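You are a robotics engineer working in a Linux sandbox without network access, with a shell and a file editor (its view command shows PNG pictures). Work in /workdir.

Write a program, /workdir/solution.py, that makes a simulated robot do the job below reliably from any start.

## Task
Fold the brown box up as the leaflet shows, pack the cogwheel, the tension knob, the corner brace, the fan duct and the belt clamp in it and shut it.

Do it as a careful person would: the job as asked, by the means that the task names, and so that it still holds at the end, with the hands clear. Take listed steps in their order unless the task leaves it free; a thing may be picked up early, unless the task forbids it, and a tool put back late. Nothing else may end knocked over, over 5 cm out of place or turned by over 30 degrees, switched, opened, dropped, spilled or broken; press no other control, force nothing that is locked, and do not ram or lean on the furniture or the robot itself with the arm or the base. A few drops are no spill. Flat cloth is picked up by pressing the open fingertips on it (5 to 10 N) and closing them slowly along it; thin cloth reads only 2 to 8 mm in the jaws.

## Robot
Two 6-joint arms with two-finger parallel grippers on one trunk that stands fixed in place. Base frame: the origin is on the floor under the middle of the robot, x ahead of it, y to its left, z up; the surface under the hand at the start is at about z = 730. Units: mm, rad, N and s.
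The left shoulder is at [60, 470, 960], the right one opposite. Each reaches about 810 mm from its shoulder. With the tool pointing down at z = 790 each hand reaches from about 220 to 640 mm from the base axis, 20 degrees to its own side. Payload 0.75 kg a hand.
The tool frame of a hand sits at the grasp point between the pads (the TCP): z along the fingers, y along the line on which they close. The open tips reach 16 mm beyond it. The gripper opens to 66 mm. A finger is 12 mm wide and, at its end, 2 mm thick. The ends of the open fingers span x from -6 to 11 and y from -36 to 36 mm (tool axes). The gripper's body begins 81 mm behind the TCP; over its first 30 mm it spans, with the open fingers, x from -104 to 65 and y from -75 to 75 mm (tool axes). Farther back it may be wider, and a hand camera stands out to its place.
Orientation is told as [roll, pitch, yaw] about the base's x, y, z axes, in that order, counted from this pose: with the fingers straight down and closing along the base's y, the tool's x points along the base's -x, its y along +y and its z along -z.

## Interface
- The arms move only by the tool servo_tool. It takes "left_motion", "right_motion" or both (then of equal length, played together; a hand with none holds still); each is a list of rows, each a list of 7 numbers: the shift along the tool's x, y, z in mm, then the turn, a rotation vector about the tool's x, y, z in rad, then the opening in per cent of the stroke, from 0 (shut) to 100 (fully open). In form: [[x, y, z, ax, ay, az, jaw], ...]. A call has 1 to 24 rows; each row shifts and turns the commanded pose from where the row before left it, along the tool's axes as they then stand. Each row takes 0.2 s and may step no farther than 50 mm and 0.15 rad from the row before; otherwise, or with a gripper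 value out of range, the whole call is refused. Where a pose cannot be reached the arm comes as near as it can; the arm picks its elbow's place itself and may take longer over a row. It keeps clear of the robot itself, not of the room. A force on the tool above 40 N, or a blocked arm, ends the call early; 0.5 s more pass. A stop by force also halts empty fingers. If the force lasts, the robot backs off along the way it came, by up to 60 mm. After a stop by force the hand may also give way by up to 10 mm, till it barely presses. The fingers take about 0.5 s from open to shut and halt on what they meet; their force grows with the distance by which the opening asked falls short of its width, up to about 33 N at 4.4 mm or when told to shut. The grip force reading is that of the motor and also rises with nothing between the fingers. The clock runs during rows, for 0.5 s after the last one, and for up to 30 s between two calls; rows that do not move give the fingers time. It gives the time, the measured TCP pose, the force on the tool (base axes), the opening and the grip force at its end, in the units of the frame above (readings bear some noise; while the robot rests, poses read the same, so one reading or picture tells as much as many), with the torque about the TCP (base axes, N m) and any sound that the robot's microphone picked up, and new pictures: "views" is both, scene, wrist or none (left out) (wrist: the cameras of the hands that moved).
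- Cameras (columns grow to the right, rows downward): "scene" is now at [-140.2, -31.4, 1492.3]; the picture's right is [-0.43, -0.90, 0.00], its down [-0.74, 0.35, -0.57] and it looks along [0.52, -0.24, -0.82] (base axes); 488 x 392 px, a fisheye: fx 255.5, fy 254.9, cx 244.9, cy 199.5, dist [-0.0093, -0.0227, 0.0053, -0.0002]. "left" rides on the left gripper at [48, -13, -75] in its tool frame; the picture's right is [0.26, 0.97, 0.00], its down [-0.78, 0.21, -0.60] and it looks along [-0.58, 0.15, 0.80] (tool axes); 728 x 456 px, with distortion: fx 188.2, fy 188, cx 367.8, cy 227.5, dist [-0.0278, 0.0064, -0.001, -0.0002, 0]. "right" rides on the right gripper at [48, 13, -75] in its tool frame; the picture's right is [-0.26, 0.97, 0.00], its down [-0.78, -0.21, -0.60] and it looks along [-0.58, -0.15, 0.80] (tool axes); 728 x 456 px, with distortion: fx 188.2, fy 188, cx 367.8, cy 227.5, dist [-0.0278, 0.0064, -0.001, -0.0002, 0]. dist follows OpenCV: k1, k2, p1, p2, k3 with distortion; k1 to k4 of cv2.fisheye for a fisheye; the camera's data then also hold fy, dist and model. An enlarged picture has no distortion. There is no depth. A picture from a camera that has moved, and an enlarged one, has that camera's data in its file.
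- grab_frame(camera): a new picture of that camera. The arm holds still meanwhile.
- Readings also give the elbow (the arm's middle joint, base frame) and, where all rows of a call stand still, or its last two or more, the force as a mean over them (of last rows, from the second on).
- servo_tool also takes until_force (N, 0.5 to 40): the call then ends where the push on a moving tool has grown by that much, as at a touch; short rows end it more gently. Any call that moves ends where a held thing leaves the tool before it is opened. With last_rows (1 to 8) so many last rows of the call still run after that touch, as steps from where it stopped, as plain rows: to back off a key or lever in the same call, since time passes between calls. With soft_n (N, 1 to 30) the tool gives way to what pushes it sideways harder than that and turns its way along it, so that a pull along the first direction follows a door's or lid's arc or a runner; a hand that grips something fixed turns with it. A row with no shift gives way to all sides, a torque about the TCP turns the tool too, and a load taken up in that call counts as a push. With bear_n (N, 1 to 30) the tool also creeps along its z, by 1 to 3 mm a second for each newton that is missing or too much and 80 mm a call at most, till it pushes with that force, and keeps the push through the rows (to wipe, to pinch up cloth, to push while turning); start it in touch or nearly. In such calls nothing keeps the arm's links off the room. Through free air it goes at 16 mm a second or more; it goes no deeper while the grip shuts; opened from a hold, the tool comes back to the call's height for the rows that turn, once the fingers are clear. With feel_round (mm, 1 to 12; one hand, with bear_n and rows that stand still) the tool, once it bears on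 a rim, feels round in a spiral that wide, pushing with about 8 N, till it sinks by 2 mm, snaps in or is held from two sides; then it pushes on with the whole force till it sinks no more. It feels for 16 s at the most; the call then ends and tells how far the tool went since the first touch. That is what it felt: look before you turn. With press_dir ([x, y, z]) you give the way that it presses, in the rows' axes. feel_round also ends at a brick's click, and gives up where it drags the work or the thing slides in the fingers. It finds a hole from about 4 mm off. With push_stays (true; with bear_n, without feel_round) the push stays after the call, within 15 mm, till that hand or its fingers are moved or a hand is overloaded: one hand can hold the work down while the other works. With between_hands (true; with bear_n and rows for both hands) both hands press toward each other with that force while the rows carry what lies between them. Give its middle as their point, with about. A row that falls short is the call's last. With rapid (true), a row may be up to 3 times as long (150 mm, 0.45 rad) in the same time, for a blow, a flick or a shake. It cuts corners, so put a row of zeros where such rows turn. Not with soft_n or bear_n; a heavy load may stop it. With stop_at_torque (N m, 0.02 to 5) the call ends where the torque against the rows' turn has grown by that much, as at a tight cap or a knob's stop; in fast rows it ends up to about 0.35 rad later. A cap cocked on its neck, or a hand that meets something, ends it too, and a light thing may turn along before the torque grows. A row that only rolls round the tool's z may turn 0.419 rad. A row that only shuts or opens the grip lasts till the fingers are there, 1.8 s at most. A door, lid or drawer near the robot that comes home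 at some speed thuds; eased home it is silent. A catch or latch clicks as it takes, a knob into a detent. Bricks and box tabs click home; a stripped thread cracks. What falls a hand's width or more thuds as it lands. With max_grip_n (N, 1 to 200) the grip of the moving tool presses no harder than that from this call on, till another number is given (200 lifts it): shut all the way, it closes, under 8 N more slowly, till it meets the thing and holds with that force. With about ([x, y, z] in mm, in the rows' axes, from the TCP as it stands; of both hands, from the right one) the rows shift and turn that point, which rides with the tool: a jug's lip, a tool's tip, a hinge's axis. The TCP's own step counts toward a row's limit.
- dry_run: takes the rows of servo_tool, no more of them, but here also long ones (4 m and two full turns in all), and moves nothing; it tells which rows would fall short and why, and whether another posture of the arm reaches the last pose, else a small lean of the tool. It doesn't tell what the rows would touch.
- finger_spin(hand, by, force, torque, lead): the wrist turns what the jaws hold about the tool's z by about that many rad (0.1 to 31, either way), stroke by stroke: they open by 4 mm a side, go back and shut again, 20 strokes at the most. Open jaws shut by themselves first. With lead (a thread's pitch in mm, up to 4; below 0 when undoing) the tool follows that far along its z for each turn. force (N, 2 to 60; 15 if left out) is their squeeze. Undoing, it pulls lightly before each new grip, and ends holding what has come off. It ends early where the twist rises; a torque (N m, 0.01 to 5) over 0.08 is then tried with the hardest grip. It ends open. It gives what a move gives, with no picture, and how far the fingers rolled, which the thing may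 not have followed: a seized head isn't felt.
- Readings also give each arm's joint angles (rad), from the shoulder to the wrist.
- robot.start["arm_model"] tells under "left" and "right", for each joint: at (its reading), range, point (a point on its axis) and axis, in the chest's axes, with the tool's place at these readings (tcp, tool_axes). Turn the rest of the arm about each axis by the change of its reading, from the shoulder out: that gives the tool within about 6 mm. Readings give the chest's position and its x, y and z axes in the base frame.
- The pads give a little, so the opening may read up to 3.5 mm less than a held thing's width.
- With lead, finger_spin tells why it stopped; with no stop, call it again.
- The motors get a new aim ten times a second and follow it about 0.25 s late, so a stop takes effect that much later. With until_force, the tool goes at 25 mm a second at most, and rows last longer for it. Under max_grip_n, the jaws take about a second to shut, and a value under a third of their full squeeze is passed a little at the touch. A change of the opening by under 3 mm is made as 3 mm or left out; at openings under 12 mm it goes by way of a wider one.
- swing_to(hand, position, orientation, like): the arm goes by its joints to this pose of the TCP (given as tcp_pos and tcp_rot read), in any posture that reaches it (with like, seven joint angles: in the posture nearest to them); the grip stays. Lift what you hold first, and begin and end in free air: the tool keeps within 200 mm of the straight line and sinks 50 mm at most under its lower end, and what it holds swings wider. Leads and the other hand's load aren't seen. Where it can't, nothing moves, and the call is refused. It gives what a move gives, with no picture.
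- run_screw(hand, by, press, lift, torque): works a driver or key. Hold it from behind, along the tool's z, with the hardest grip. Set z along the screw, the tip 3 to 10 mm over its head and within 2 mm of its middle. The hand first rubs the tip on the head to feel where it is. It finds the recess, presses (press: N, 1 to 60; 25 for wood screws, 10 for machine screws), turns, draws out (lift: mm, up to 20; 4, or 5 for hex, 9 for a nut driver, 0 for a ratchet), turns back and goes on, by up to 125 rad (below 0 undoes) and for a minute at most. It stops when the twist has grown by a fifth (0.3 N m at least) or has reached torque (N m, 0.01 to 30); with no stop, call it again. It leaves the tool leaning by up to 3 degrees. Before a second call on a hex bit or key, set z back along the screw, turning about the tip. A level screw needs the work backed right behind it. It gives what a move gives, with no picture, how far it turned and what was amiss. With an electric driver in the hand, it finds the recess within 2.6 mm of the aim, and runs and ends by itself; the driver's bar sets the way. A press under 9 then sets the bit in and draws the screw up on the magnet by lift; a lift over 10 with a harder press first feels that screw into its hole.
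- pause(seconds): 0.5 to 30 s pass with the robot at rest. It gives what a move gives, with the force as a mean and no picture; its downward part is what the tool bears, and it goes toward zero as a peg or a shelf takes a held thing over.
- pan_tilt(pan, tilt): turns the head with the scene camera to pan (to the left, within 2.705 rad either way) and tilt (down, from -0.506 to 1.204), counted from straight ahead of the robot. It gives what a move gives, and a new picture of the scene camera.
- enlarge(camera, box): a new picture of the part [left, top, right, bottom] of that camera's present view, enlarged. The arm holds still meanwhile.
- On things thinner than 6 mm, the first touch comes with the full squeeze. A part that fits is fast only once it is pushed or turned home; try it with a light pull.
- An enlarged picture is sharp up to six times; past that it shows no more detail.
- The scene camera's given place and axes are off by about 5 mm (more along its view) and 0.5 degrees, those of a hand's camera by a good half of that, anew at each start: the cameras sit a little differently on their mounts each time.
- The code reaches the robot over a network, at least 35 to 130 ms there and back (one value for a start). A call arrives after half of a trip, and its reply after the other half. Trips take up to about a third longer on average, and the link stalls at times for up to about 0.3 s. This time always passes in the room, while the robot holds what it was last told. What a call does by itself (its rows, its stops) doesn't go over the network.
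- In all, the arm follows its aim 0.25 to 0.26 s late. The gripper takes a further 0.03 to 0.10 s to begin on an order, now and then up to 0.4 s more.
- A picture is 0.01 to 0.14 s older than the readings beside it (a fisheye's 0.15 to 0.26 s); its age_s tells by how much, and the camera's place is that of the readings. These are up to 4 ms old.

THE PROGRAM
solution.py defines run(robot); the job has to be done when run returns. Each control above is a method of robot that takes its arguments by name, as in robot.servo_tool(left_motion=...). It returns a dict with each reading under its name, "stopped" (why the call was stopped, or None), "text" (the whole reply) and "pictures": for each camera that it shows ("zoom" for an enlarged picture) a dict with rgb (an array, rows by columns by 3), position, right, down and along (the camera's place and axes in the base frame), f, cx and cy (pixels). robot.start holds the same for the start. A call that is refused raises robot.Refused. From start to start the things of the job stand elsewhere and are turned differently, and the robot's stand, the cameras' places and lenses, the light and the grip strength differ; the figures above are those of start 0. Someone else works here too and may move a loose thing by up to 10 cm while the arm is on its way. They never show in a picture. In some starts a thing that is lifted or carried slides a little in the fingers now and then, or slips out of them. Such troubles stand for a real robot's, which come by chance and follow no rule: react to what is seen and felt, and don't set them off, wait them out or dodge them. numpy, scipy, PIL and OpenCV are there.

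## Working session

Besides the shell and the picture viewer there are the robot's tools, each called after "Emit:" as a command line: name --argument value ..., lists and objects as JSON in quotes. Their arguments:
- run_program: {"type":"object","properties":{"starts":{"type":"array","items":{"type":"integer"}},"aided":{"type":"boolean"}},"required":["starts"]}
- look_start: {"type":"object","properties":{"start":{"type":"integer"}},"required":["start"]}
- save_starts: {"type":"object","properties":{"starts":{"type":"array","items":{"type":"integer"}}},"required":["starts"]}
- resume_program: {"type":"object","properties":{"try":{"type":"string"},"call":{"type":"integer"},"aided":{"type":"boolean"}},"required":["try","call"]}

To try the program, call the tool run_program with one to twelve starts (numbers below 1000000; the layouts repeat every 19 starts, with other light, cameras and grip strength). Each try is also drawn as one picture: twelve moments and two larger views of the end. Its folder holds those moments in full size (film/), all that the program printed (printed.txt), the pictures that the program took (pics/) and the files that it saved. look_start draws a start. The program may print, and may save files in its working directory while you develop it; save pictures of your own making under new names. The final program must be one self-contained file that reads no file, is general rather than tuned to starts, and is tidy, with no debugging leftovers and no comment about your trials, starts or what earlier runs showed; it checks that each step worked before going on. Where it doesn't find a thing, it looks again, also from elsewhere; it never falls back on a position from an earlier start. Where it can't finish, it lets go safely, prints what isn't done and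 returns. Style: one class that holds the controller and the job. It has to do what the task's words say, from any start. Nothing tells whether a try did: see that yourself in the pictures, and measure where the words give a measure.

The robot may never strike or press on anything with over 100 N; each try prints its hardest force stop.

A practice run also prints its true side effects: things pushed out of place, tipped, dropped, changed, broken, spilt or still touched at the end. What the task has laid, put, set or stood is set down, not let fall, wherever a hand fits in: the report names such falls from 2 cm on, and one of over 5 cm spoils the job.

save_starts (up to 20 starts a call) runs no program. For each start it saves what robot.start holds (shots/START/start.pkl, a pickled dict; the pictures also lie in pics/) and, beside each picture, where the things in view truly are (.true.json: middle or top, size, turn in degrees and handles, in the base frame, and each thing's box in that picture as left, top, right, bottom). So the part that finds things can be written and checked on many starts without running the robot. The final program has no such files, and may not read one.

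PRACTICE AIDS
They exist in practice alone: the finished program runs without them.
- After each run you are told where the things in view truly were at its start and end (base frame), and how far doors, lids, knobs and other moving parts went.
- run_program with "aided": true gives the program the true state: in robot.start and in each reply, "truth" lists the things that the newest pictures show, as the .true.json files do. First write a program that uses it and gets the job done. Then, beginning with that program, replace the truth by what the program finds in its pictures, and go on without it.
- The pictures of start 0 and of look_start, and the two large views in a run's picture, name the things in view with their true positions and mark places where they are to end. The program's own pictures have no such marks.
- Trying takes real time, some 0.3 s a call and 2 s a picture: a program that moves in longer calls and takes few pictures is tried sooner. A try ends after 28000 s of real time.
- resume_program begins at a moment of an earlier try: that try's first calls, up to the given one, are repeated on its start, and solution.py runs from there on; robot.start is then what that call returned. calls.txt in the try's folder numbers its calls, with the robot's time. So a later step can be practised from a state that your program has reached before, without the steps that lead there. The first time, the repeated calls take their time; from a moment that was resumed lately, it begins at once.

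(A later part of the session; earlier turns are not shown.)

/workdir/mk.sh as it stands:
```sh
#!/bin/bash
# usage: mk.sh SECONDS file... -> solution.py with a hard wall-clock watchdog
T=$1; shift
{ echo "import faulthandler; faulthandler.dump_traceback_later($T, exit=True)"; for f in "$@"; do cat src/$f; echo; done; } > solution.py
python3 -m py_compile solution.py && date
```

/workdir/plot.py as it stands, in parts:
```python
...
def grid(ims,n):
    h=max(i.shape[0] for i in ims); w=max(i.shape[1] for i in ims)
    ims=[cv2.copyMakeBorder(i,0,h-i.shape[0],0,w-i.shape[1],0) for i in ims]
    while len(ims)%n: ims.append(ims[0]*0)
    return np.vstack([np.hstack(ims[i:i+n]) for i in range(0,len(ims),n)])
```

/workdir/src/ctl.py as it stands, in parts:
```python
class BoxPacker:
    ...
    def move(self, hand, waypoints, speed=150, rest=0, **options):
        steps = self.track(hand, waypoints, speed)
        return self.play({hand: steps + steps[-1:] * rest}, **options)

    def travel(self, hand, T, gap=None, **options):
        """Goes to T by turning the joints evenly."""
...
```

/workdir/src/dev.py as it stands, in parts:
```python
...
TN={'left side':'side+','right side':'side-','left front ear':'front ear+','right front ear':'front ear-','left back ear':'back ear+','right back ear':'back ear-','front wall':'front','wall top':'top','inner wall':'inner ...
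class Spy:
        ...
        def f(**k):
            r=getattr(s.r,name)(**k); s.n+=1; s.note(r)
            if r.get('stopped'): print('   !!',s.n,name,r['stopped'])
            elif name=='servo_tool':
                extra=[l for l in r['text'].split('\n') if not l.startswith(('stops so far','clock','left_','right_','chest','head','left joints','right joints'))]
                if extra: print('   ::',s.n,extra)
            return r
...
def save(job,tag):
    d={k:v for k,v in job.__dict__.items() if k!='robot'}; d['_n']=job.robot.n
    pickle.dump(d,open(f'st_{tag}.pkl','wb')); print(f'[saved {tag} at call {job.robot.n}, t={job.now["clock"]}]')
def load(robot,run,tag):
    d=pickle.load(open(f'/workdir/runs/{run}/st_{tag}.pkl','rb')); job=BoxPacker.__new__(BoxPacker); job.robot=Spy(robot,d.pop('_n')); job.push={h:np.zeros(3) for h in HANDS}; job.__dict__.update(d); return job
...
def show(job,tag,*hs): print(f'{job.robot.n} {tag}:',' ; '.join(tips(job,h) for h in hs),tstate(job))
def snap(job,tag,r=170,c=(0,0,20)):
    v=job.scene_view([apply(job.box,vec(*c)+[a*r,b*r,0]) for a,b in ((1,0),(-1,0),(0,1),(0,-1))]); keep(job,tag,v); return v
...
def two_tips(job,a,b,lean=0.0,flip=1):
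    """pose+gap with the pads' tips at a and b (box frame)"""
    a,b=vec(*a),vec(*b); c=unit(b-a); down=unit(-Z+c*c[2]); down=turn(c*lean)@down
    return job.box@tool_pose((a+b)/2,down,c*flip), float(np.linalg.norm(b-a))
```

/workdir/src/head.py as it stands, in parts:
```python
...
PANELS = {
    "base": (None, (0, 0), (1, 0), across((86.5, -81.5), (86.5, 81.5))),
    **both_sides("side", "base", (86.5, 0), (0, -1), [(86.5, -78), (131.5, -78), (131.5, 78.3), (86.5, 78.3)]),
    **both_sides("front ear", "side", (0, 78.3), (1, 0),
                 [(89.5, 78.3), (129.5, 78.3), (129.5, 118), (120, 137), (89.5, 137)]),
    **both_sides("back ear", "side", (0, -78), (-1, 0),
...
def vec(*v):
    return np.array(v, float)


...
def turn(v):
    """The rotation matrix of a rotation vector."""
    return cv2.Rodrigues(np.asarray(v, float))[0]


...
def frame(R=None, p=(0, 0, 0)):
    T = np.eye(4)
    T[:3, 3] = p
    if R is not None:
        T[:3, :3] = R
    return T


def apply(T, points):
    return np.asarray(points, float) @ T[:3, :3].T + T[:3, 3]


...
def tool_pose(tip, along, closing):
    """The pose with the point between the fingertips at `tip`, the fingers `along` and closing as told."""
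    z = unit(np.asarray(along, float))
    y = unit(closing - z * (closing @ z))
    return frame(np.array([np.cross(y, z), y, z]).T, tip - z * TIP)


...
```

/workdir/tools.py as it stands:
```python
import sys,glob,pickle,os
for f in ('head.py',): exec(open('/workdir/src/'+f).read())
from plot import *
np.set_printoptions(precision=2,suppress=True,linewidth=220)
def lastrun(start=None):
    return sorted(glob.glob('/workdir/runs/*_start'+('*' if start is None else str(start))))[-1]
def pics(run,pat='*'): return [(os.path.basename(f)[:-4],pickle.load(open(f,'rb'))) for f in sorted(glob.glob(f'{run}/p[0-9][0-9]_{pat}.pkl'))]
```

Emit:
resume_program --try "007_start18" --call 22 --aided true

```text
start 18: the program ran to its end; ended at 80 s after 16 calls; force stops 0; side effects: none; picture: runs/018_start18/film.png
truly, at the start (base frame, mm): brown box middle [404.0, -144.0, 731.0], turned 170.0 degrees; cogwheel middle [613.0, 172.0, 738.0], turned -156.0 degrees; brown box inside top [404.0, -146.0, 733.0], turned 170.0 degrees; tension knob middle [462.0, 131.0, 738.0], turned 95.0 degrees; corner brace middle [564.0, 105.0, 739.0], turned -170.0 degrees; fan duct middle [473.0, 245.0, 738.0], turned 7.0 degrees; belt clamp middle [398.0, 122.0, 738.0], turned 79.0 degrees; brown box right side middle [297.0, -125.0, 731.0], turned to -0.0 degrees (shut 90.0, open 0.0); top bearing middle [375.0, 360.0, 735.0], turned -90.0 degrees; bed spacer middle [440.0, 375.0, 738.0], turned -90.0 degrees; hand knob middle [315.0, 360.0, 739.0], turned -90.0 degrees; brown box right front ear middle [316.0, -20.0, 731.0], turned to -0.0 degrees (shut 90.0, open 0.0); brown box front wall middle [423.0, -42.0, 731.0], turned to -0.0 degrees (shut 90.0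, open 0.0); brown box right back ear middle [278.0, -227.0, 731.0], turned to 0.0 degrees (shut 90.0, open 0.0); brown box wall top middle [427.0, -16.0, 731.0], turned to -0.0 degrees (shut 90.0, open 0.0); brown box back wall middle [386.0, -247.0, 731.0], turned to -0.0 degrees (shut 90.0, open 0.0)
truly, at the end (base frame, mm): brown box middle [408.0, -144.0, 732.0], turned 170.0 degrees; cogwheel middle [613.0, 172.0, 738.0], turned -156.0 degrees; brown box inside top [407.0, -146.0, 733.0], turned 170.0 degrees; tension knob middle [462.0, 131.0, 738.0], turned 95.0 degrees; corner brace middle [564.0, 105.0, 739.0], turned -170.0 degrees; fan duct middle [473.0, 245.0, 738.0], turned 7.0 degrees; belt clamp middle [398.0, 122.0, 738.0], turned 79.0 degrees; brown box right side middle [301.0, -124.0, 735.0], turned to 8.8 degrees (shut 90.0, open 0.0); brown box right back ear middle [282.0, -226.0, 735.0], turned to 0.0 degrees (shut 90.0, open 0.0); brown box right front ear middle [320.0, -19.0, 735.0], turned to 0.0 degrees (shut 90.0, open 0.0); brown box back wall middle [389.0, -246.0, 732.0], turned to 0.0 degrees (shut 90.0, open 0.0); brown box front wall middle [427.0, -41.0, 732.0], turned to 0.0 degrees (shut 90.0, open 0.0); brown box wall top middle [431.0, -16.0, 732.0], turned to -0.0 degrees (shut 90.0, open 0.0); brown box inner wall middle [436.0, 9.0, 732.0], turned to -0.0 degrees (shut 90.0, open 0.0); brown box left side middle [515.0, -164.0, 732.0], turned to 0.0 degrees (shut 90.0, open 0.0); brown box right lid wing middle [273.0, -329.0, 732.0], turned to 0.0 degrees (shut 90.0, open 0.0)
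truly, parts that move: brown box right side turns from 90 (shut) to 0 (open) degrees: -0 at the start, -0 to 27 on the way, 8.8 at the end; brown box right front ear turns from 90 (shut) to 0 (open) degrees: -0 at the start, -0 to -0 on the way, 0 at the end; brown box front wall turns from 90 (shut) to 0 (open) degrees: -0 at the start, -0 to -0 on the way, 0 at the end; brown box right back ear turns from 90 (shut) to 0 (open) degrees: 0 at the start, 0 to 0 on the way, 0 at the end; brown box wall top turns from 90 (shut) to 0 (open) degrees: -0 at the start, -0 to -0 on the way, -0 at the end; brown box back wall turns from 90 (shut) to 0 (open) degrees: -0 at the start, -0 to -0 on the way, 0 at the end; brown box lid flap turns from 90 (shut) to 0 (open) degrees: 0 at the start, 0 to 0 on the way, 0 at the end; brown box lid turns from 90 (shut) to 0 (open) degrees: -0 at the start, -0 to -0 on the way, -0 at the end
25 down: r tips [-71.1  -1.5   3.3] [-136.9   -1.7    0.3] w 65.9 gf 0.2 F [ 1.5  5.1 25.5] box [404.0, -144.0, 731.0] -10.0 tilt 0 | 
26 squeeze 50.573127255321374: r tips [-73.2  -1.5   4.1] [-130.1   -1.8    1.2] w 57.0 gf 13.3 F [-8.8 -2.6 28.6] box [403.0, -144.0, 731.0] -10.0 tilt 0 | 
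27 a4: r tips [-74.1  -1.7   3.8] [-130.7   -2.1    3.6] w 56.6 gf 13.6 F [-11.8  -7.1  25.7] box [403.0, -144.0, 731.0] -10.0 tilt 0 | side-=4
28 a8: r tips [-73.7  -1.3   3.9] [-130.2   -1.7    6.4] w 56.6 gf 13.6 F [-11.7  -9.1  25.5] box [403.0, -144.0, 731.0] -10.0 tilt 0 | side-=7
29 a12: r tips [-73.9  -1.6   3.9] [-129.9   -2.     9. ] w 56.2 gf 12.5 F [-11.7  -7.   26.4] box [403.0, -144.0, 731.0] -10.0 tilt 0 | side-=11
30 a16: r tips [-73.9  -1.7   3.5] [-129.5   -2.2   11.6] w 56.2 gf 11.9 F [-15.2 -11.2  27.9] box [403.0, -144.0, 731.0] -10.0 tilt 0 | side-=15
31 a20: r tips [-73.7  -1.4   3.9] [-128.5   -1.9   14.5] w 55.9 gf 11.0 F [-14.5 -10.1  27.9] box [403.0, -144.0, 731.0] -10.0 tilt 0 | side-=18
32 a25: r tips [-74.   -0.9   4.2] [-127.7   -1.5   18.2] w 55.5 gf 10.5 F [-15.6 -11.6  28.4] box [404.0, -144.0, 731.0] -10.0 tilt 0 | side-=23
33 a30: r tips [-73.5  -1.7   3.4] [-125.8   -2.2   20.6] w 55.1 gf 9.2 F [-17.2 -12.9  29.9] box [404.0, -144.0, 731.0] -10.0 tilt 0 | side-=27
34 a35: r tips [-72.6  -1.4   4.1] [-116.7   -2.    21.5] w 47.4 gf 0.0 F [-13.4  -8.5  26.6] box [405.0, -144.0, 731.0] -10.0 tilt 0 | side-=9
35 a40: r tips [-72.4  -0.8   4.1] [-115.    -1.4   23.9] w 47.0 gf 0.2 F [-14.5 -10.5  28.2] box [405.0, -144.0, 731.0] -10.0 tilt 0 | side-=9
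36 a45: r tips [-73.1  -1.2   4.2] [-113.5   -1.8   26.6] w 46.2 gf 0.1 F [-17.3 -11.2  29.1] box [405.0, -144.0, 731.0] -10.0 tilt 0 | side-=9
37 open: r tips [-67.5   0.2  14.5] [-121.6   -0.2   46.6] w 62.9 gf 0.0 F [ 5.5  7.4 -7.1] box [408.0, -144.0, 732.0] -10.0 tilt 0 | side-=9
38 away: r tips [-67.2  -0.3  81.1] [-123.8   -0.5  114.8] w 65.9 gf 0.0 F [-1.5 -1.5 -6.4] box [408.0, -144.0, 732.0] -10.0 tilt 0 | side-=9
```

```bash
cd /workdir
cat > src/x6.py <<'EOF'
def lever(job,h,origin,out,L,d,a0,angs,squeeze=7,press=22,shove=4,flip=1,verbose=True):
    V=dict(views='scene'); origin,out=vec(*origin,0),vec(*out,0); inner=origin-out*d+Z*3
    def edge(a):
        r=np.radians(a); return vec(d+L*np.cos(r)+1.5*np.sin(r),1.5+L*np.sin(r)-1.5*np.cos(r)-3)
    e=edge(a0); psi0=np.arctan2(-3,e[0]); c=-e[0]*np.sin(psi0)+e[1]*np.cos(psi0)
    def P(a,extra=0,up=0):
        e=edge(a); n=np.hypot(*e); psi=np.arctan2(e[1],e[0])-np.arcsin(c/n); g=np.sqrt(n*n-c*c)+extra
        return two_tips(job,inner+Z*up+g*(out*np.cos(psi)+Z*np.sin(psi)),inner+Z*up,flip=flip)
    room=min(6,65.9-P(a0)[1]); F0=-Z*press; F=F0-job.box[:3,:3]@out*shove
    job.travel(h,*P(a0,room,55)); job.move(h,[P(a0,room,8)],rest=1)
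    job.move(h,[P(a0,room),(*P(a0,room),F0)],speed=30,rest=1,**V); show(job,'down',h)
    T,g=P(a0); job.move(h,[(T,g-squeeze,F)],speed=20,rest=2,**V); show(job,f'squeeze {g}',h)
    for a in angs:
        T,g=P(a); job.move(h,[(T,g-squeeze,F)],speed=20,**V); show(job,f'a{a}',h)
    T,g=P(a,8); job.move(h,[(T,min(g,66),F0*0.5),(T,min(g,66)),(P(a,8,10)[0],min(g,66))],speed=40,**V); show(job,'open',h)
    job.move(h,[(P(a,8,60)[0],None)],rest=1,**V); show(job,'away',h)
def ang(job,n):
    return [v['now'] for k,v in job.robot.truth.items() if TN.get(k[10:])==n][0]
def sync(job):
    b=job.robot.truth['brown box']; job.box=frame(turn(Z*np.radians(b['yaw']-180 if b['yaw']>0 else b['yaw']+180)),(*b['centre'][:2],730))
def run(robot):
    job=load(robot,'007_start18','cal'); h='right'
    lever(job,h,(-86.5,0),(-1,0),45,16,0,(10,20,30,40,48))
    a=ang(job,'side-'); sync(job)
    lever(job,h,(-86.5,0),(-1,0),45,20,a,(a+15,a+30,a+40,a+50))
    a=ang(job,'side-'); sync(job); snap(job,'two',r=120,c=(-60,0,20))
    lever(job,h,(-86.5,0),(-1,0),45,26,a,(a+15,a+30,a+40,a+50))
    snap(job,'three',r=120,c=(-60,0,20)); save(job,'s')
EOF
./mk.sh 900 head.py ctl.py see.py dev.py x6.py
```

```text
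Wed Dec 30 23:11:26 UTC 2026
```

Emit:
resume_program --try "007_start18" --call 22 --aided true

```text
start 18: the program ran to its end; ended at 101 s after 33 calls; force stops 0; side effects: none; picture: runs/019_start18/film.png
truly, at the start (base frame, mm): brown box middle [404.0, -144.0, 731.0], turned 170.0 degrees; cogwheel middle [613.0, 172.0, 738.0], turned -156.0 degrees; brown box inside top [404.0, -146.0, 733.0], turned 170.0 degrees; tension knob middle [462.0, 131.0, 738.0], turned 95.0 degrees; corner brace middle [564.0, 105.0, 739.0], turned -170.0 degrees; fan duct middle [473.0, 245.0, 738.0], turned 7.0 degrees; belt clamp middle [398.0, 122.0, 738.0], turned 79.0 degrees; brown box right side middle [297.0, -125.0, 731.0], turned to -0.0 degrees (shut 90.0, open 0.0); top bearing middle [375.0, 360.0, 735.0], turned -90.0 degrees; bed spacer middle [440.0, 375.0, 738.0], turned -90.0 degrees; hand knob middle [315.0, 360.0, 739.0], turned -90.0 degrees; brown box right front ear middle [316.0, -20.0, 731.0], turned to -0.0 degrees (shut 90.0, open 0.0); brown box front wall middle [423.0, -42.0, 731.0], turned to -0.0 degrees (shut 90.0, open 0.0); brown box right back ear middle [278.0, -227.0, 731.0], turned to 0.0 degrees (shut 90.0, open 0.0); brown box wall top middle [427.0, -16.0, 731.0], turned to -0.0 degrees (shut 90.0, open 0.0); brown box back wall middle [386.0, -247.0, 731.0], turned to -0.0 degrees (shut 90.0, open 0.0)
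truly, at the end (base frame, mm): brown box middle [418.0, -144.0, 732.0], turned 170.0 degrees; cogwheel middle [613.0, 172.0, 738.0], turned -156.0 degrees; brown box inside top [418.0, -146.0, 733.0], turned 170.0 degrees; tension knob middle [462.0, 131.0, 738.0], turned 95.0 degrees; corner brace middle [564.0, 105.0, 739.0], turned -170.0 degrees; fan duct middle [473.0, 245.0, 738.0], turned 7.0 degrees; belt clamp middle [398.0, 122.0, 738.0], turned 79.0 degrees; brown box right side middle [311.0, -125.0, 736.0], turned to 11.2 degrees (shut 90.0, open 0.0); brown box right back ear middle [293.0, -227.0, 736.0], turned to 0.0 degrees (shut 90.0, open 0.0); brown box right front ear middle [330.0, -20.0, 736.0], turned to 0.1 degrees (shut 90.0, open 0.0); brown box front wall middle [436.0, -42.0, 732.0], turned to 0.7 degrees (shut 90.0, open 0.0); brown box back wall middle [400.0, -247.0, 732.0], turned to 0.0 degrees (shut 90.0, open 0.0); brown box wall top middle [441.0, -16.0, 732.0], turned to -0.0 degrees (shut 90.0, open 0.0); brown box inner wall middle [445.0, 9.0, 732.0], turned to -0.0 degrees (shut 90.0, open 0.0); brown box left side middle [525.0, -163.0, 732.0], turned to 0.0 degrees (shut 90.0, open 0.0); brown box right lid wing middle [284.0, -330.0, 732.0], turned to 0.7 degrees (shut 90.0, open 0.0)
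truly, parts that move: brown box right side turns from 90 (shut) to 0 (open) degrees: -0 at the start, -0 to 51.4 on the way, 11.2 at the end; brown box right front ear turns from 90 (shut) to 0 (open) degrees: -0 at the start, -0 to 0.1 on the way, 0.1 at the end; brown box front wall turns from 90 (shut) to 0 (open) degrees: -0 at the start, -0 to 0.8 on the way, 0.7 at the end; brown box right back ear turns from 90 (shut) to 0 (open) degrees: 0 at the start, 0 to 0 on the way, 0 at the end; brown box wall top turns from 90 (shut) to 0 (open) degrees: -0 at the start, -0 to -0 on the way, -0 at the end; brown box back wall turns from 90 (shut) to 0 (open) degrees: -0 at the start, -0 to 1.5 on the way, 0 at the end; brown box lid flap turns from 90 (shut) to 0 (open) degrees: 0 at the start, 0 to 0 on the way, 0 at the end; brown box lid turns from 90 (shut) to 0 (open) degrees: -0 at the start, -0 to -0 on the way, -0 at the end
6   3.7] [-130.6    0.9    0.6] w 64.8 gf 0.1 F [ 5.8 10.5 20.7] box [408.0, -144.0, 731.0] -10.0 tilt 0 | side-=8
37 squeeze 64.58515037339262: r tips [-68.    0.1   3.3] [-130.1    0.3    0.2] w 62.2 gf 11.4 F [-3.6  3.4 20.8] box [408.0, -144.0, 731.0] -10.0 tilt 0 | side-=8
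38 a22.7: r tips [-68.3  -0.5   3.4] [-128.2   -0.8   10.3] w 60.3 gf 7.2 F [-11.   -7.1  19.9] box [408.0, -144.0, 731.0] -10.0 tilt 0 | side-=21
39 a37.7: r tips [-68.   -0.4   4. ] [-124.1   -0.8   20.9] w 58.5 gf 6.9 F [-14.   -8.3  22.6] box [408.0, -144.0, 731.0] -10.0 tilt 0 | side-=35
40 a47.7: r tips [-65.9   0.5   4.1] [-117.3   -0.1   26.2] w 55.9 gf 5.0 F [-14.7 -10.5  23.4] box [413.0, -144.0, 731.0] -10.0 tilt 0 | side-=42
41 a57.7: r tips [-66.2   0.2   3.9] [-112.9   -0.5   30.9] w 54.0 gf 5.3 F [-15.7 -12.   26.1] box [413.0, -144.0, 731.0] -10.0 tilt 0 | side-=51
42 open: r tips [-66.2   2.3  13.3] [-122.1    1.9   48.2] w 65.9 gf 0.1 F [ 3.8  5.4 -6.4] box [414.0, -144.0, 732.0] -10.0 tilt 0 | side-=21
43 away: r tips [-67.9   2.5  63. ] [-123.8    2.2   98.1] w 65.9 gf 0.0 F [-0.5 -0.4 -6.8] box [414.0, -144.0, 732.0] -10.0 tilt 0 | side-=21
47 down: r tips [-60.    0.5   6.2] [-125.4    0.5    3.3] w 65.5 gf 0.0 F [ 3.8  6.2 22.7] box [414.0, -144.0, 740.0] -10.0 tilt 5 | side-=5 front=1 back=2 wing-=1
48 squeeze 67.81667327969538: r tips [-64.2  -0.    5.5] [-125.2    0.     3.1] w 61.0 gf 1.5 F [-5.2 -1.6 23. ] box [414.0, -144.0, 739.0] -10.0 tilt 5 | side-=5 front=1 back=1 wing-=1
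49 a36.3: r tips [-64.4  -0.6   3.5] [-121.2   -1.3    8.9] w 57.0 gf 0.1 F [-8.8 -6.2 18.9] box [414.0, -144.0, 731.0] -10.0 tilt 0 | side-=9 front=1 wing-=1
50 a51.3: r tips [-64.3   0.1   4.1] [-118.    -0.6   18.1] w 55.5 gf 0.1 F [-13.2  -8.3  21.6] box [415.0, -144.0, 731.0] -10.0 tilt 0 | side-=11 front=1 wing-=1
51 a61.3: r tips [-63.9  -0.2   4.3] [-110.4   -0.9   21.5] w 49.6 gf 0.1 F [-14.8  -8.9  22.2] box [415.0, -144.0, 731.0] -10.0 tilt 0 | side-=11 front=1 wing-=1
52 a71.3: r tips [-64.6   0.2   4.4] [-108.    -0.2   25.9] w 48.5 gf 0.0 F [-16.2 -12.4  24.9] box [415.0, -144.0, 731.0] -10.0 tilt 0 | side-=11 front=1 wing-=1
53 open: r tips [-61.4   2.7  14.3] [-118.5    2.2   44.2] w 64.4 gf 0.0 F [ 3.9  4.8 -6. ] box [418.0, -144.0, 732.0] -10.0 tilt 0 | side-=11 front=1 wing-=1
54 away: r tips [-61.5   1.6  63.5] [-118.5    1.5   93.4] w 64.4 gf 0.1 F [-1.8 -1.5 -5.3] box [418.0, -144.0, 732.0] -10.0 tilt 0 | side-=11 front=1 wing-=1
[saved s at call 55, t=100.8]
```

```bash
cd /workdir && cat $(ls -d runs/* | tail -1)/printed.txt | cut -c1-200 | head -12
```

```text
25 down: r tips [-71.6  -1.3   3.8] [-137.4   -1.3    0.7] w 65.9 gf 0.0 F [ 0.6  0.8 18.8] box [404.0, -144.0, 731.0] -10.0 tilt 0 | 
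26 squeeze 61.07372593840988: r tips [-73.5  -1.9   3.8] [-131.1   -2.2    0.8] w 57.7 gf 9.2 F [-9.  -4.1 20.9] box [403.0, -144.0, 731.0] -10.0 tilt 0 | 
27 a10: r tips [-73.4  -1.7   4.2] [-131.    -2.1    8.1] w 57.7 gf 7.2 F [-11.8  -8.2  21.3] box [403.0, -144.0, 731.0] -10.0 tilt 0 | side-=9
28 a20: r tips [-73.5  -1.8   4. ] [-129.4   -2.2   15. ] w 57.0 gf 6.7 F [-13.5 -10.4  22.2] box [403.0, -144.0, 731.0] -10.0 tilt 0 | side-=18
29 a30: r tips [-73.2  -1.8   4.1] [-126.6   -2.1   21.7] w 56.2 gf 7.7 F [-15.2 -12.9  24.8] box [403.0, -144.0, 731.0] -10.0 tilt 0 | side-=27
30 a40: r tips [-73.1  -1.1   4.4] [-116.2   -1.4   24.8] w 47.7 gf 0.2 F [-14.1  -9.6  23.2] box [405.0, -144.0, 731.0] -10.0 tilt 0 | side-=8
31 a48: r tips [-72.8  -1.3   4.4] [-112.3   -1.7   28.4] w 46.2 gf 0.0 F [-15.  -11.3  24.4] box [405.0, -144.0, 731.0] -10.0 tilt 0 | side-=8
32 open: r tips [-70.5   1.3  15.2] [-125.     1.2   50.7] w 65.1 gf 0.0 F [ 6.1  8.  -6.5] box [408.0, -144.0, 732.0] -10.0 tilt 0 | side-=8
33 away: r tips [-71.2   0.5  64.1] [-125.7    0.5   99.6] w 65.1 gf 0.1 F [-1.   0.8 -7.1] box [408.0, -144.0, 732.0] -10.0 tilt 0 | side-=8
36 down: r tips [-65.8   0.6   3.7] [-130.6    0.9    0.6] w 64.8 gf 0.1 F [ 5.8 10.5 20.7] box [408.0, -144.0, 731.0] -10.0 tilt 0 | side-=8
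37 squeeze 64.58515037339262: r tips [-68.    0.1   3.3] [-130.1    0.3    0.2] w 62.2 gf 11.4 F [-3.6  3.4 20.8] box [408.0, -144.0, 731.0] -10.0 tilt 0 | side-=8
38 a22.7: r tips [-68.3  -0.5   3.4] [-128.2   -0.8   10.3] w 60.3 gf 7.2 F [-11.   -7.1  19.9] box [408.0, -144.0, 731.0] -10.0 tilt 0 | side-=21
```

```bash
cd /workdir && sed -n '1,/^def run/p' src/x6.py | sed '$d' > src/lev.py && cat > src/x7.py <<'EOF'
def run(robot):
    job=load(robot,'007_start18','cal'); h='right'; V=dict(views='scene')
    lever(job,h,(-106,-78),(0,-1),52,7,0,(20,35,48),squeeze=4,press=12,shove=0)
    sync(job)
    A=lambda z: job.box@tool_pose(vec(-40,105,z),vec(0.3,-0.6,-1),vec(1,0.5,0))
    job.travel('left',A(60),0); job.move('left',[(A(14),0)]); job.move('left',[(A(6),0),(A(6),0,-Z*15)],speed=30,rest=2,**V); show(job,'anchor','left'); sync(job)
    P=lambda y,z: two_tips(job,(-108,y,z),(-108,y+65,z))
    job.travel(h,*P(-140,70)); job.move(h,[P(-140,6)],speed=80)
    def arc(a,r=48): a=np.radians(a); return P(-78-r*np.cos(a)-1.5*np.sin(a),r*np.sin(a)-(6 if a<1.6 else 0))
    job.move(h,[arc(19),arc(30),arc(45),arc(60)],speed=50,**V); show(job,'60',h)
    def back(z): job.move(h,[P(-135,z)],speed=60,rest=1,**V); show(job,'   released',h)
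    back(20)
    for a,hold in ((75,0),(90,0),(90,25),(105,0),(120,0),(135,0),(150,0),(150,25),(165,0)):
        job.move(h,[arc(b,40) for b in range(60,a+1,15)],speed=50,rest=1,**V); show(job,f'{a}',h)
        if hold: job.now=job.robot.pause(seconds=hold)
        job.move(h,[arc(b,40) for b in range(a,50,-15)],speed=50); back(25)
    job.now=job.robot.pause(seconds=20); back(26)
EOF
./mk.sh 900 head.py ctl.py see.py dev.py lev.py x7.py
```

```text
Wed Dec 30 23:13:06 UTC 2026
```

Emit:
resume_program --try "007_start18" --call 22 --aided true

```text
start 18: the program ran to its end; ended at 211 s after 47 calls; force stops 0; side effects: spares box front is still touched; picture: runs/020_start18/film.png
truly, at the start (base frame, mm): brown box middle [404.0, -144.0, 731.0], turned 170.0 degrees; cogwheel middle [613.0, 172.0, 738.0], turned -156.0 degrees; brown box inside top [404.0, -146.0, 733.0], turned 170.0 degrees; tension knob middle [462.0, 131.0, 738.0], turned 95.0 degrees; corner brace middle [564.0, 105.0, 739.0], turned -170.0 degrees; fan duct middle [473.0, 245.0, 738.0], turned 7.0 degrees; belt clamp middle [398.0, 122.0, 738.0], turned 79.0 degrees; brown box right side middle [297.0, -125.0, 731.0], turned to -0.0 degrees (shut 90.0, open 0.0); top bearing middle [375.0, 360.0, 735.0], turned -90.0 degrees; bed spacer middle [440.0, 375.0, 738.0], turned -90.0 degrees; hand knob middle [315.0, 360.0, 739.0], turned -90.0 degrees; brown box right front ear middle [316.0, -20.0, 731.0], turned to -0.0 degrees (shut 90.0, open 0.0); brown box front wall middle [423.0, -42.0, 731.0], turned to -0.0 degrees (shut 90.0, open 0.0); brown box right back ear middle [278.0, -227.0, 731.0], turned to 0.0 degrees (shut 90.0, open 0.0); brown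 box wall top middle [427.0, -16.0, 731.0], turned to -0.0 degrees (shut 90.0, open 0.0); brown box back wall middle [386.0, -247.0, 731.0], turned to -0.0 degrees (shut 90.0, open 0.0)
truly, at the end (base frame, mm): brown box middle [404.0, -140.0, 732.0], turned 170.0 degrees; cogwheel middle [613.0, 172.0, 738.0], turned -156.0 degrees; brown box inside top [404.0, -142.0, 733.0], turned 170.0 degrees; tension knob middle [462.0, 131.0, 738.0], turned 95.0 degrees; corner brace middle [564.0, 105.0, 739.0], turned -170.0 degrees; fan duct middle [473.0, 245.0, 738.0], turned 7.0 degrees; belt clamp middle [398.0, 122.0, 738.0], turned 79.0 degrees; brown box right back ear middle [283.0, -195.0, 757.0], turned to 96.8 degrees (shut 90.0, open 0.0); brown box front wall middle [422.0, -38.0, 731.0], turned to -0.0 degrees (shut 90.0, open 0.0); brown box wall top middle [427.0, -12.0, 731.0], turned to 0.2 degrees (shut 90.0, open 0.0); brown box inner wall middle [431.0, 13.0, 732.0], turned to -0.0 degrees (shut 90.0, open 0.0); brown box right front ear middle [315.0, -16.0, 732.0], turned to 0.1 degrees (shut 90.0, open 0.0); brown box right lid wing middle [270.0, -326.0, 731.0], turned to 0.0 degrees (shut 90.0, open 0.0); brown box right side middle [296.0, -121.0, 732.0], turned to 0.0 degrees (shut 90.0, open 0.0); brown box back wall middle [386.0, -243.0, 732.0], turned to -0.1 degrees (shut 90.0, open 0.0); brown box lid middle [368.0, -340.0, 732.0], turned to 0.1 degrees (shut 90.0, open 0.0)
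truly, parts that move: brown box right side turns from 90 (shut) to 0 (open) degrees: -0 at the start, -0 to 0.1 on the way, 0 at the end; brown box right front ear turns from 90 (shut) to 0 (open) degrees: -0 at the start, -0 to 0.1 on the way, 0.1 at the end; brown box front wall turns from 90 (shut) to 0 (open) degrees: -0 at the start, -0 to 0.1 on the way, -0 at the end; brown box right back ear turns from 90 (shut) to 0 (open) degrees: 0 at the start, 0 to 167.9 on the way, 96.8 at the end; brown box wall top turns from 90 (shut) to 0 (open) degrees: -0 at the start, -0 to 0.2 on the way, 0.2 at the end; brown box back wall turns from 90 (shut) to 0 (open) degrees: -0 at the start, -0.2 to -0 on the way, -0.1 at the end; brown box lid flap turns from 90 (shut) to 0 (open) degrees: 0 at the start, 0 to 0 on the way, 0 at the end; brown box lid turns from 90 (shut) to 0 (open) degrees: -0 at the start, -0 to 0.1 on the way, 0.1 at the end
10.0 tilt 0 | back ear-=90
44    released: r tips [-108.5  -69.3   25.4] [-108.5 -132.9   25.4] w 63.6 gf 0.1 F [ 5.1  8.4 -5.3] box [404.0, -141.0, 732.0] -10.0 tilt 0 | back ear-=44
45 90: r tips [-108.5  -15.9   34.9] [-108.8  -79.5   34.8] w 63.6 gf 0.1 F [ -4.2 -11.    2.4] box [404.0, -141.0, 732.0] -10.0 tilt 0 | back ear-=90
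48    released: r tips [-108.1  -69.4   26. ] [-108.  -133.    25.5] w 63.6 gf 0.0 F [ 4.7  9.1 -5.2] box [404.0, -140.0, 732.0] -10.0 tilt 0 | back ear-=55
49 105: r tips [-108.3   -5.3   37.7] [-108.5  -68.9   37.8] w 63.6 gf 0.5 F [ -5.2 -11.4   2.4] box [404.0, -140.0, 732.0] -10.0 tilt 0 | back ear-=106
51    released: r tips [-107.7  -69.8   26.2] [-107.8 -133.4   26. ] w 63.6 gf 0.1 F [ 6.3  8.3 -5.1] box [404.0, -140.0, 732.0] -10.0 tilt 0 | back ear-=58
52 120: r tips [-108.5    4.9   35.2] [-108.3  -58.7   35.1] w 63.6 gf 0.5 F [ -4.7 -10.9   0.7] box [404.0, -140.0, 732.0] -10.0 tilt 0 | back ear-=122
54    released: r tips [-107.6  -68.6   26.1] [-107.6 -132.2   26.1] w 63.6 gf 0.1 F [ 5.4  9.2 -5.2] box [404.0, -140.0, 732.0] -10.0 tilt 0 | back ear-=64
55 135: r tips [-108.6   12.9   27.6] [-108.3  -50.7   27.5] w 63.6 gf 0.0 F [ -4.7 -11.    3.2] box [404.0, -140.0, 732.0] -10.0 tilt 0 | back ear-=139
57    released: r tips [-107.3  -71.1   27.3] [-107.1 -134.7   27.2] w 63.6 gf 0.0 F [ 4.6  8.5 -5.2] box [404.0, -140.0, 732.0] -10.0 tilt 0 | back ear-=72
58 150: r tips [-109.4   19.8   20.3] [-109.5  -43.8   20.3] w 63.6 gf 0.1 F [-3.5 -9.4  3.9] box [404.0, -140.0, 732.0] -10.0 tilt 0 | back ear-=154
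60    released: r tips [-108.9  -70.6   25.7] [-108.8 -134.2   25.5] w 63.6 gf 0.1 F [ 5.7  8.8 -5.1] box [404.0, -140.0, 732.0] -10.0 tilt 0 | back ear-=81
61 150: r tips [-108.9   19.8   20.8] [-109.   -43.8   20.7] w 63.6 gf 0.1 F [-3.4 -9.7  4.5] box [404.0, -140.0, 732.0] -10.0 tilt 0 | back ear-=153
64    released: r tips [-108.8  -69.5   25.5] [-109.  -133.1   25.4] w 63.6 gf 0.0 F [ 4.8  8.1 -5.7] box [404.0, -140.0, 732.0] -10.0 tilt 0 | back ear-=94
65 165: r tips [-107.5   25.    11.9] [-107.9  -38.6   12.1] w 63.6 gf 0.0 F [-4.1 -9.9  3.8] box [404.0, -140.0, 732.0] -10.0 tilt 0 | back ear-=168
67    released: r tips [-106.8  -70.4   25.8] [-106.7 -134.    25.6] w 63.6 gf 0.0 F [ 5.8  8.7 -6. ] box [404.0, -140.0, 732.0] -10.0 tilt 0 | back ear-=97
69    released: r tips [-107.2  -70.7   28.1] [-107.2 -134.3   27.6] w 63.6 gf 0.2 F [ 3.1  5.9 -5.5] box [404.0, -140.0, 732.0] -10.0 tilt 0 | back ear-=97
```

```bash
cd /workdir && cat $(ls -d runs/* | tail -1)/printed.txt | sed -E 's/r tips.*\| /| /' | head -24
```

```text
25 down: | 
26 squeeze 59.07622195096772: | 
27 a20: | back ear-=19
28 a35: | back ear-=33
29 a48: | back ear-=44
30 open: | back ear-=18
31 away: | back ear-=18
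34 anchor: l tips [-42.1 105.    6.4] [-42.1 105.    6.4] w 0.0 gf 16.7 F [ 3.1 -2.8 13.3] box [405.0, -141.0, 732.0] -10.0 tilt 0 | back ear-=18
37 60: | back ear-=63
38    released: | back ear-=29
39 75: | back ear-=78
41    released: | back ear-=38
42 90: | back ear-=90
44    released: | back ear-=44
45 90: | back ear-=90
48    released: | back ear-=55
49 105: | back ear-=106
51    released: | back ear-=58
52 120: | back ear-=122
54    released: | back ear-=64
55 135: | back ear-=139
57    released: | back ear-=72
58 150: | back ear-=154
60    released: | back ear-=81
```

```bash
cd /workdir
cat > a13.py <<'EOF'
from tools import *
import json
ims=[]
for k in range(19):
    s=pickle.load(open(f'shots/{k}/start.pkl','rb'))
    T={}
    for c in ('scene','left','right'):
        d=json.load(open(f'shots/{k}/pics/000_{c}.true.json'))
        d=[v for v in (d if isinstance(d,list) else d.values()) if isinstance(v,list)][0]
        for t in d: T[t['name']]=t
    im=np.full((300,520,3),255,np.uint8); f=lambda p:(int(200-p[1]*0.42),int(330-p[0]*0.42))
    cv2.line(im,f((182,500)),f((182,-800)),(180,180,180)); cv2.line(im,f((0,0)),f((800,0)),(220,220,220))
    b=T['brown box']; B=frame(turn(Z*np.radians(b['yaw']-180)),b['centre'])
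    for n,(_,_,_,o) in PANELS.items(): cv2.polylines(im,[np.array([f(p) for p in apply(B,[(*q,0) for q in o])])],True,(40,90,140))
    for n,t in T.items():
        if n.startswith('brown') or 'size' not in t: continue
        R=frame(turn(Z*np.radians(t['yaw'])),t['centre']); a,c=np.array(t['size'][:2])/2
        col={'cogwheel':(255,0,0),'tension knob':(0,0,255),'corner brace':(0,160,0),'fan duct':(0,140,255),'belt clamp':(0,200,200)}.get(n,(120,120,120))
        cv2.fillPoly(im,[np.array([f(p) for p in apply(R,[(a,c,0),(a,-c,0),(-a,-c,0),(-a,c,0)])])],col)
    cv2.putText(im,str(k),(5,20),0,0.6,(0,0,0)); cv2.rectangle(im,(0,0),(519,299),(0,0,0)); ims.append(im)
    print(k,{n:t['centre'][:2] for n,t in T.items() if not n.startswith('brown') and n not in('cogwheel','tension knob','corner brace','fan duct','belt clamp')})
cv2.imwrite('v/a.png',cv2.resize(grid(ims,4),None,fx=0.85,fy=0.85,interpolation=cv2.INTER_AREA))
EOF
python3 a13.py
```

```text
0 {'top bearing': [275.0, 310.0], 'bed spacer': [340.0, 325.0], 'hand knob': [215.0, 310.0]}
1 {'top bearing': [325.0, 260.0], 'hand knob': [265.0, 260.0], 'bed spacer': [390.0, 275.0]}
2 {'bed spacer': [390.0, 325.0], 'top bearing': [325.0, 260.0], 'hand knob': [265.0, 260.0]}
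3 {'box leaflet': [682.0, -240.0]}
4 {'bed spacer': [390.0, 375.0]}
5 {'top bearing': [325.0, 360.0], 'hand knob': [265.0, 360.0], 'bed spacer': [390.0, 375.0]}
6 {'top bearing': [375.0, 260.0], 'hand knob': [315.0, 260.0], 'bed spacer': [440.0, 375.0], 'bed plate': [365.0, 345.0], 'bed arm': [532.0, 324.0]}
7 {}
8 {'bed spacer': [340.0, 275.0], 'top bearing': [275.0, 260.0], 'hand knob': [215.0, 260.0]}
9 {}
10 {'bed spacer': [390.0, 275.0], 'top bearing': [325.0, 260.0], 'hand knob': [265.0, 260.0]}
11 {'top bearing': [325.0, 360.0], 'bed spacer': [390.0, 375.0], 'hand knob': [265.0, 360.0]}
12 {'bed spacer': [390.0, 375.0], 'top bearing': [325.0, 360.0], 'hand knob': [265.0, 360.0]}
13 {}
14 {}
15 {}
16 {}
17 {'bed spacer': [390.0, 425.0]}
18 {'top bearing': [375.0, 360.0], 'bed spacer': [440.0, 375.0], 'hand knob': [315.0, 360.0]}
```

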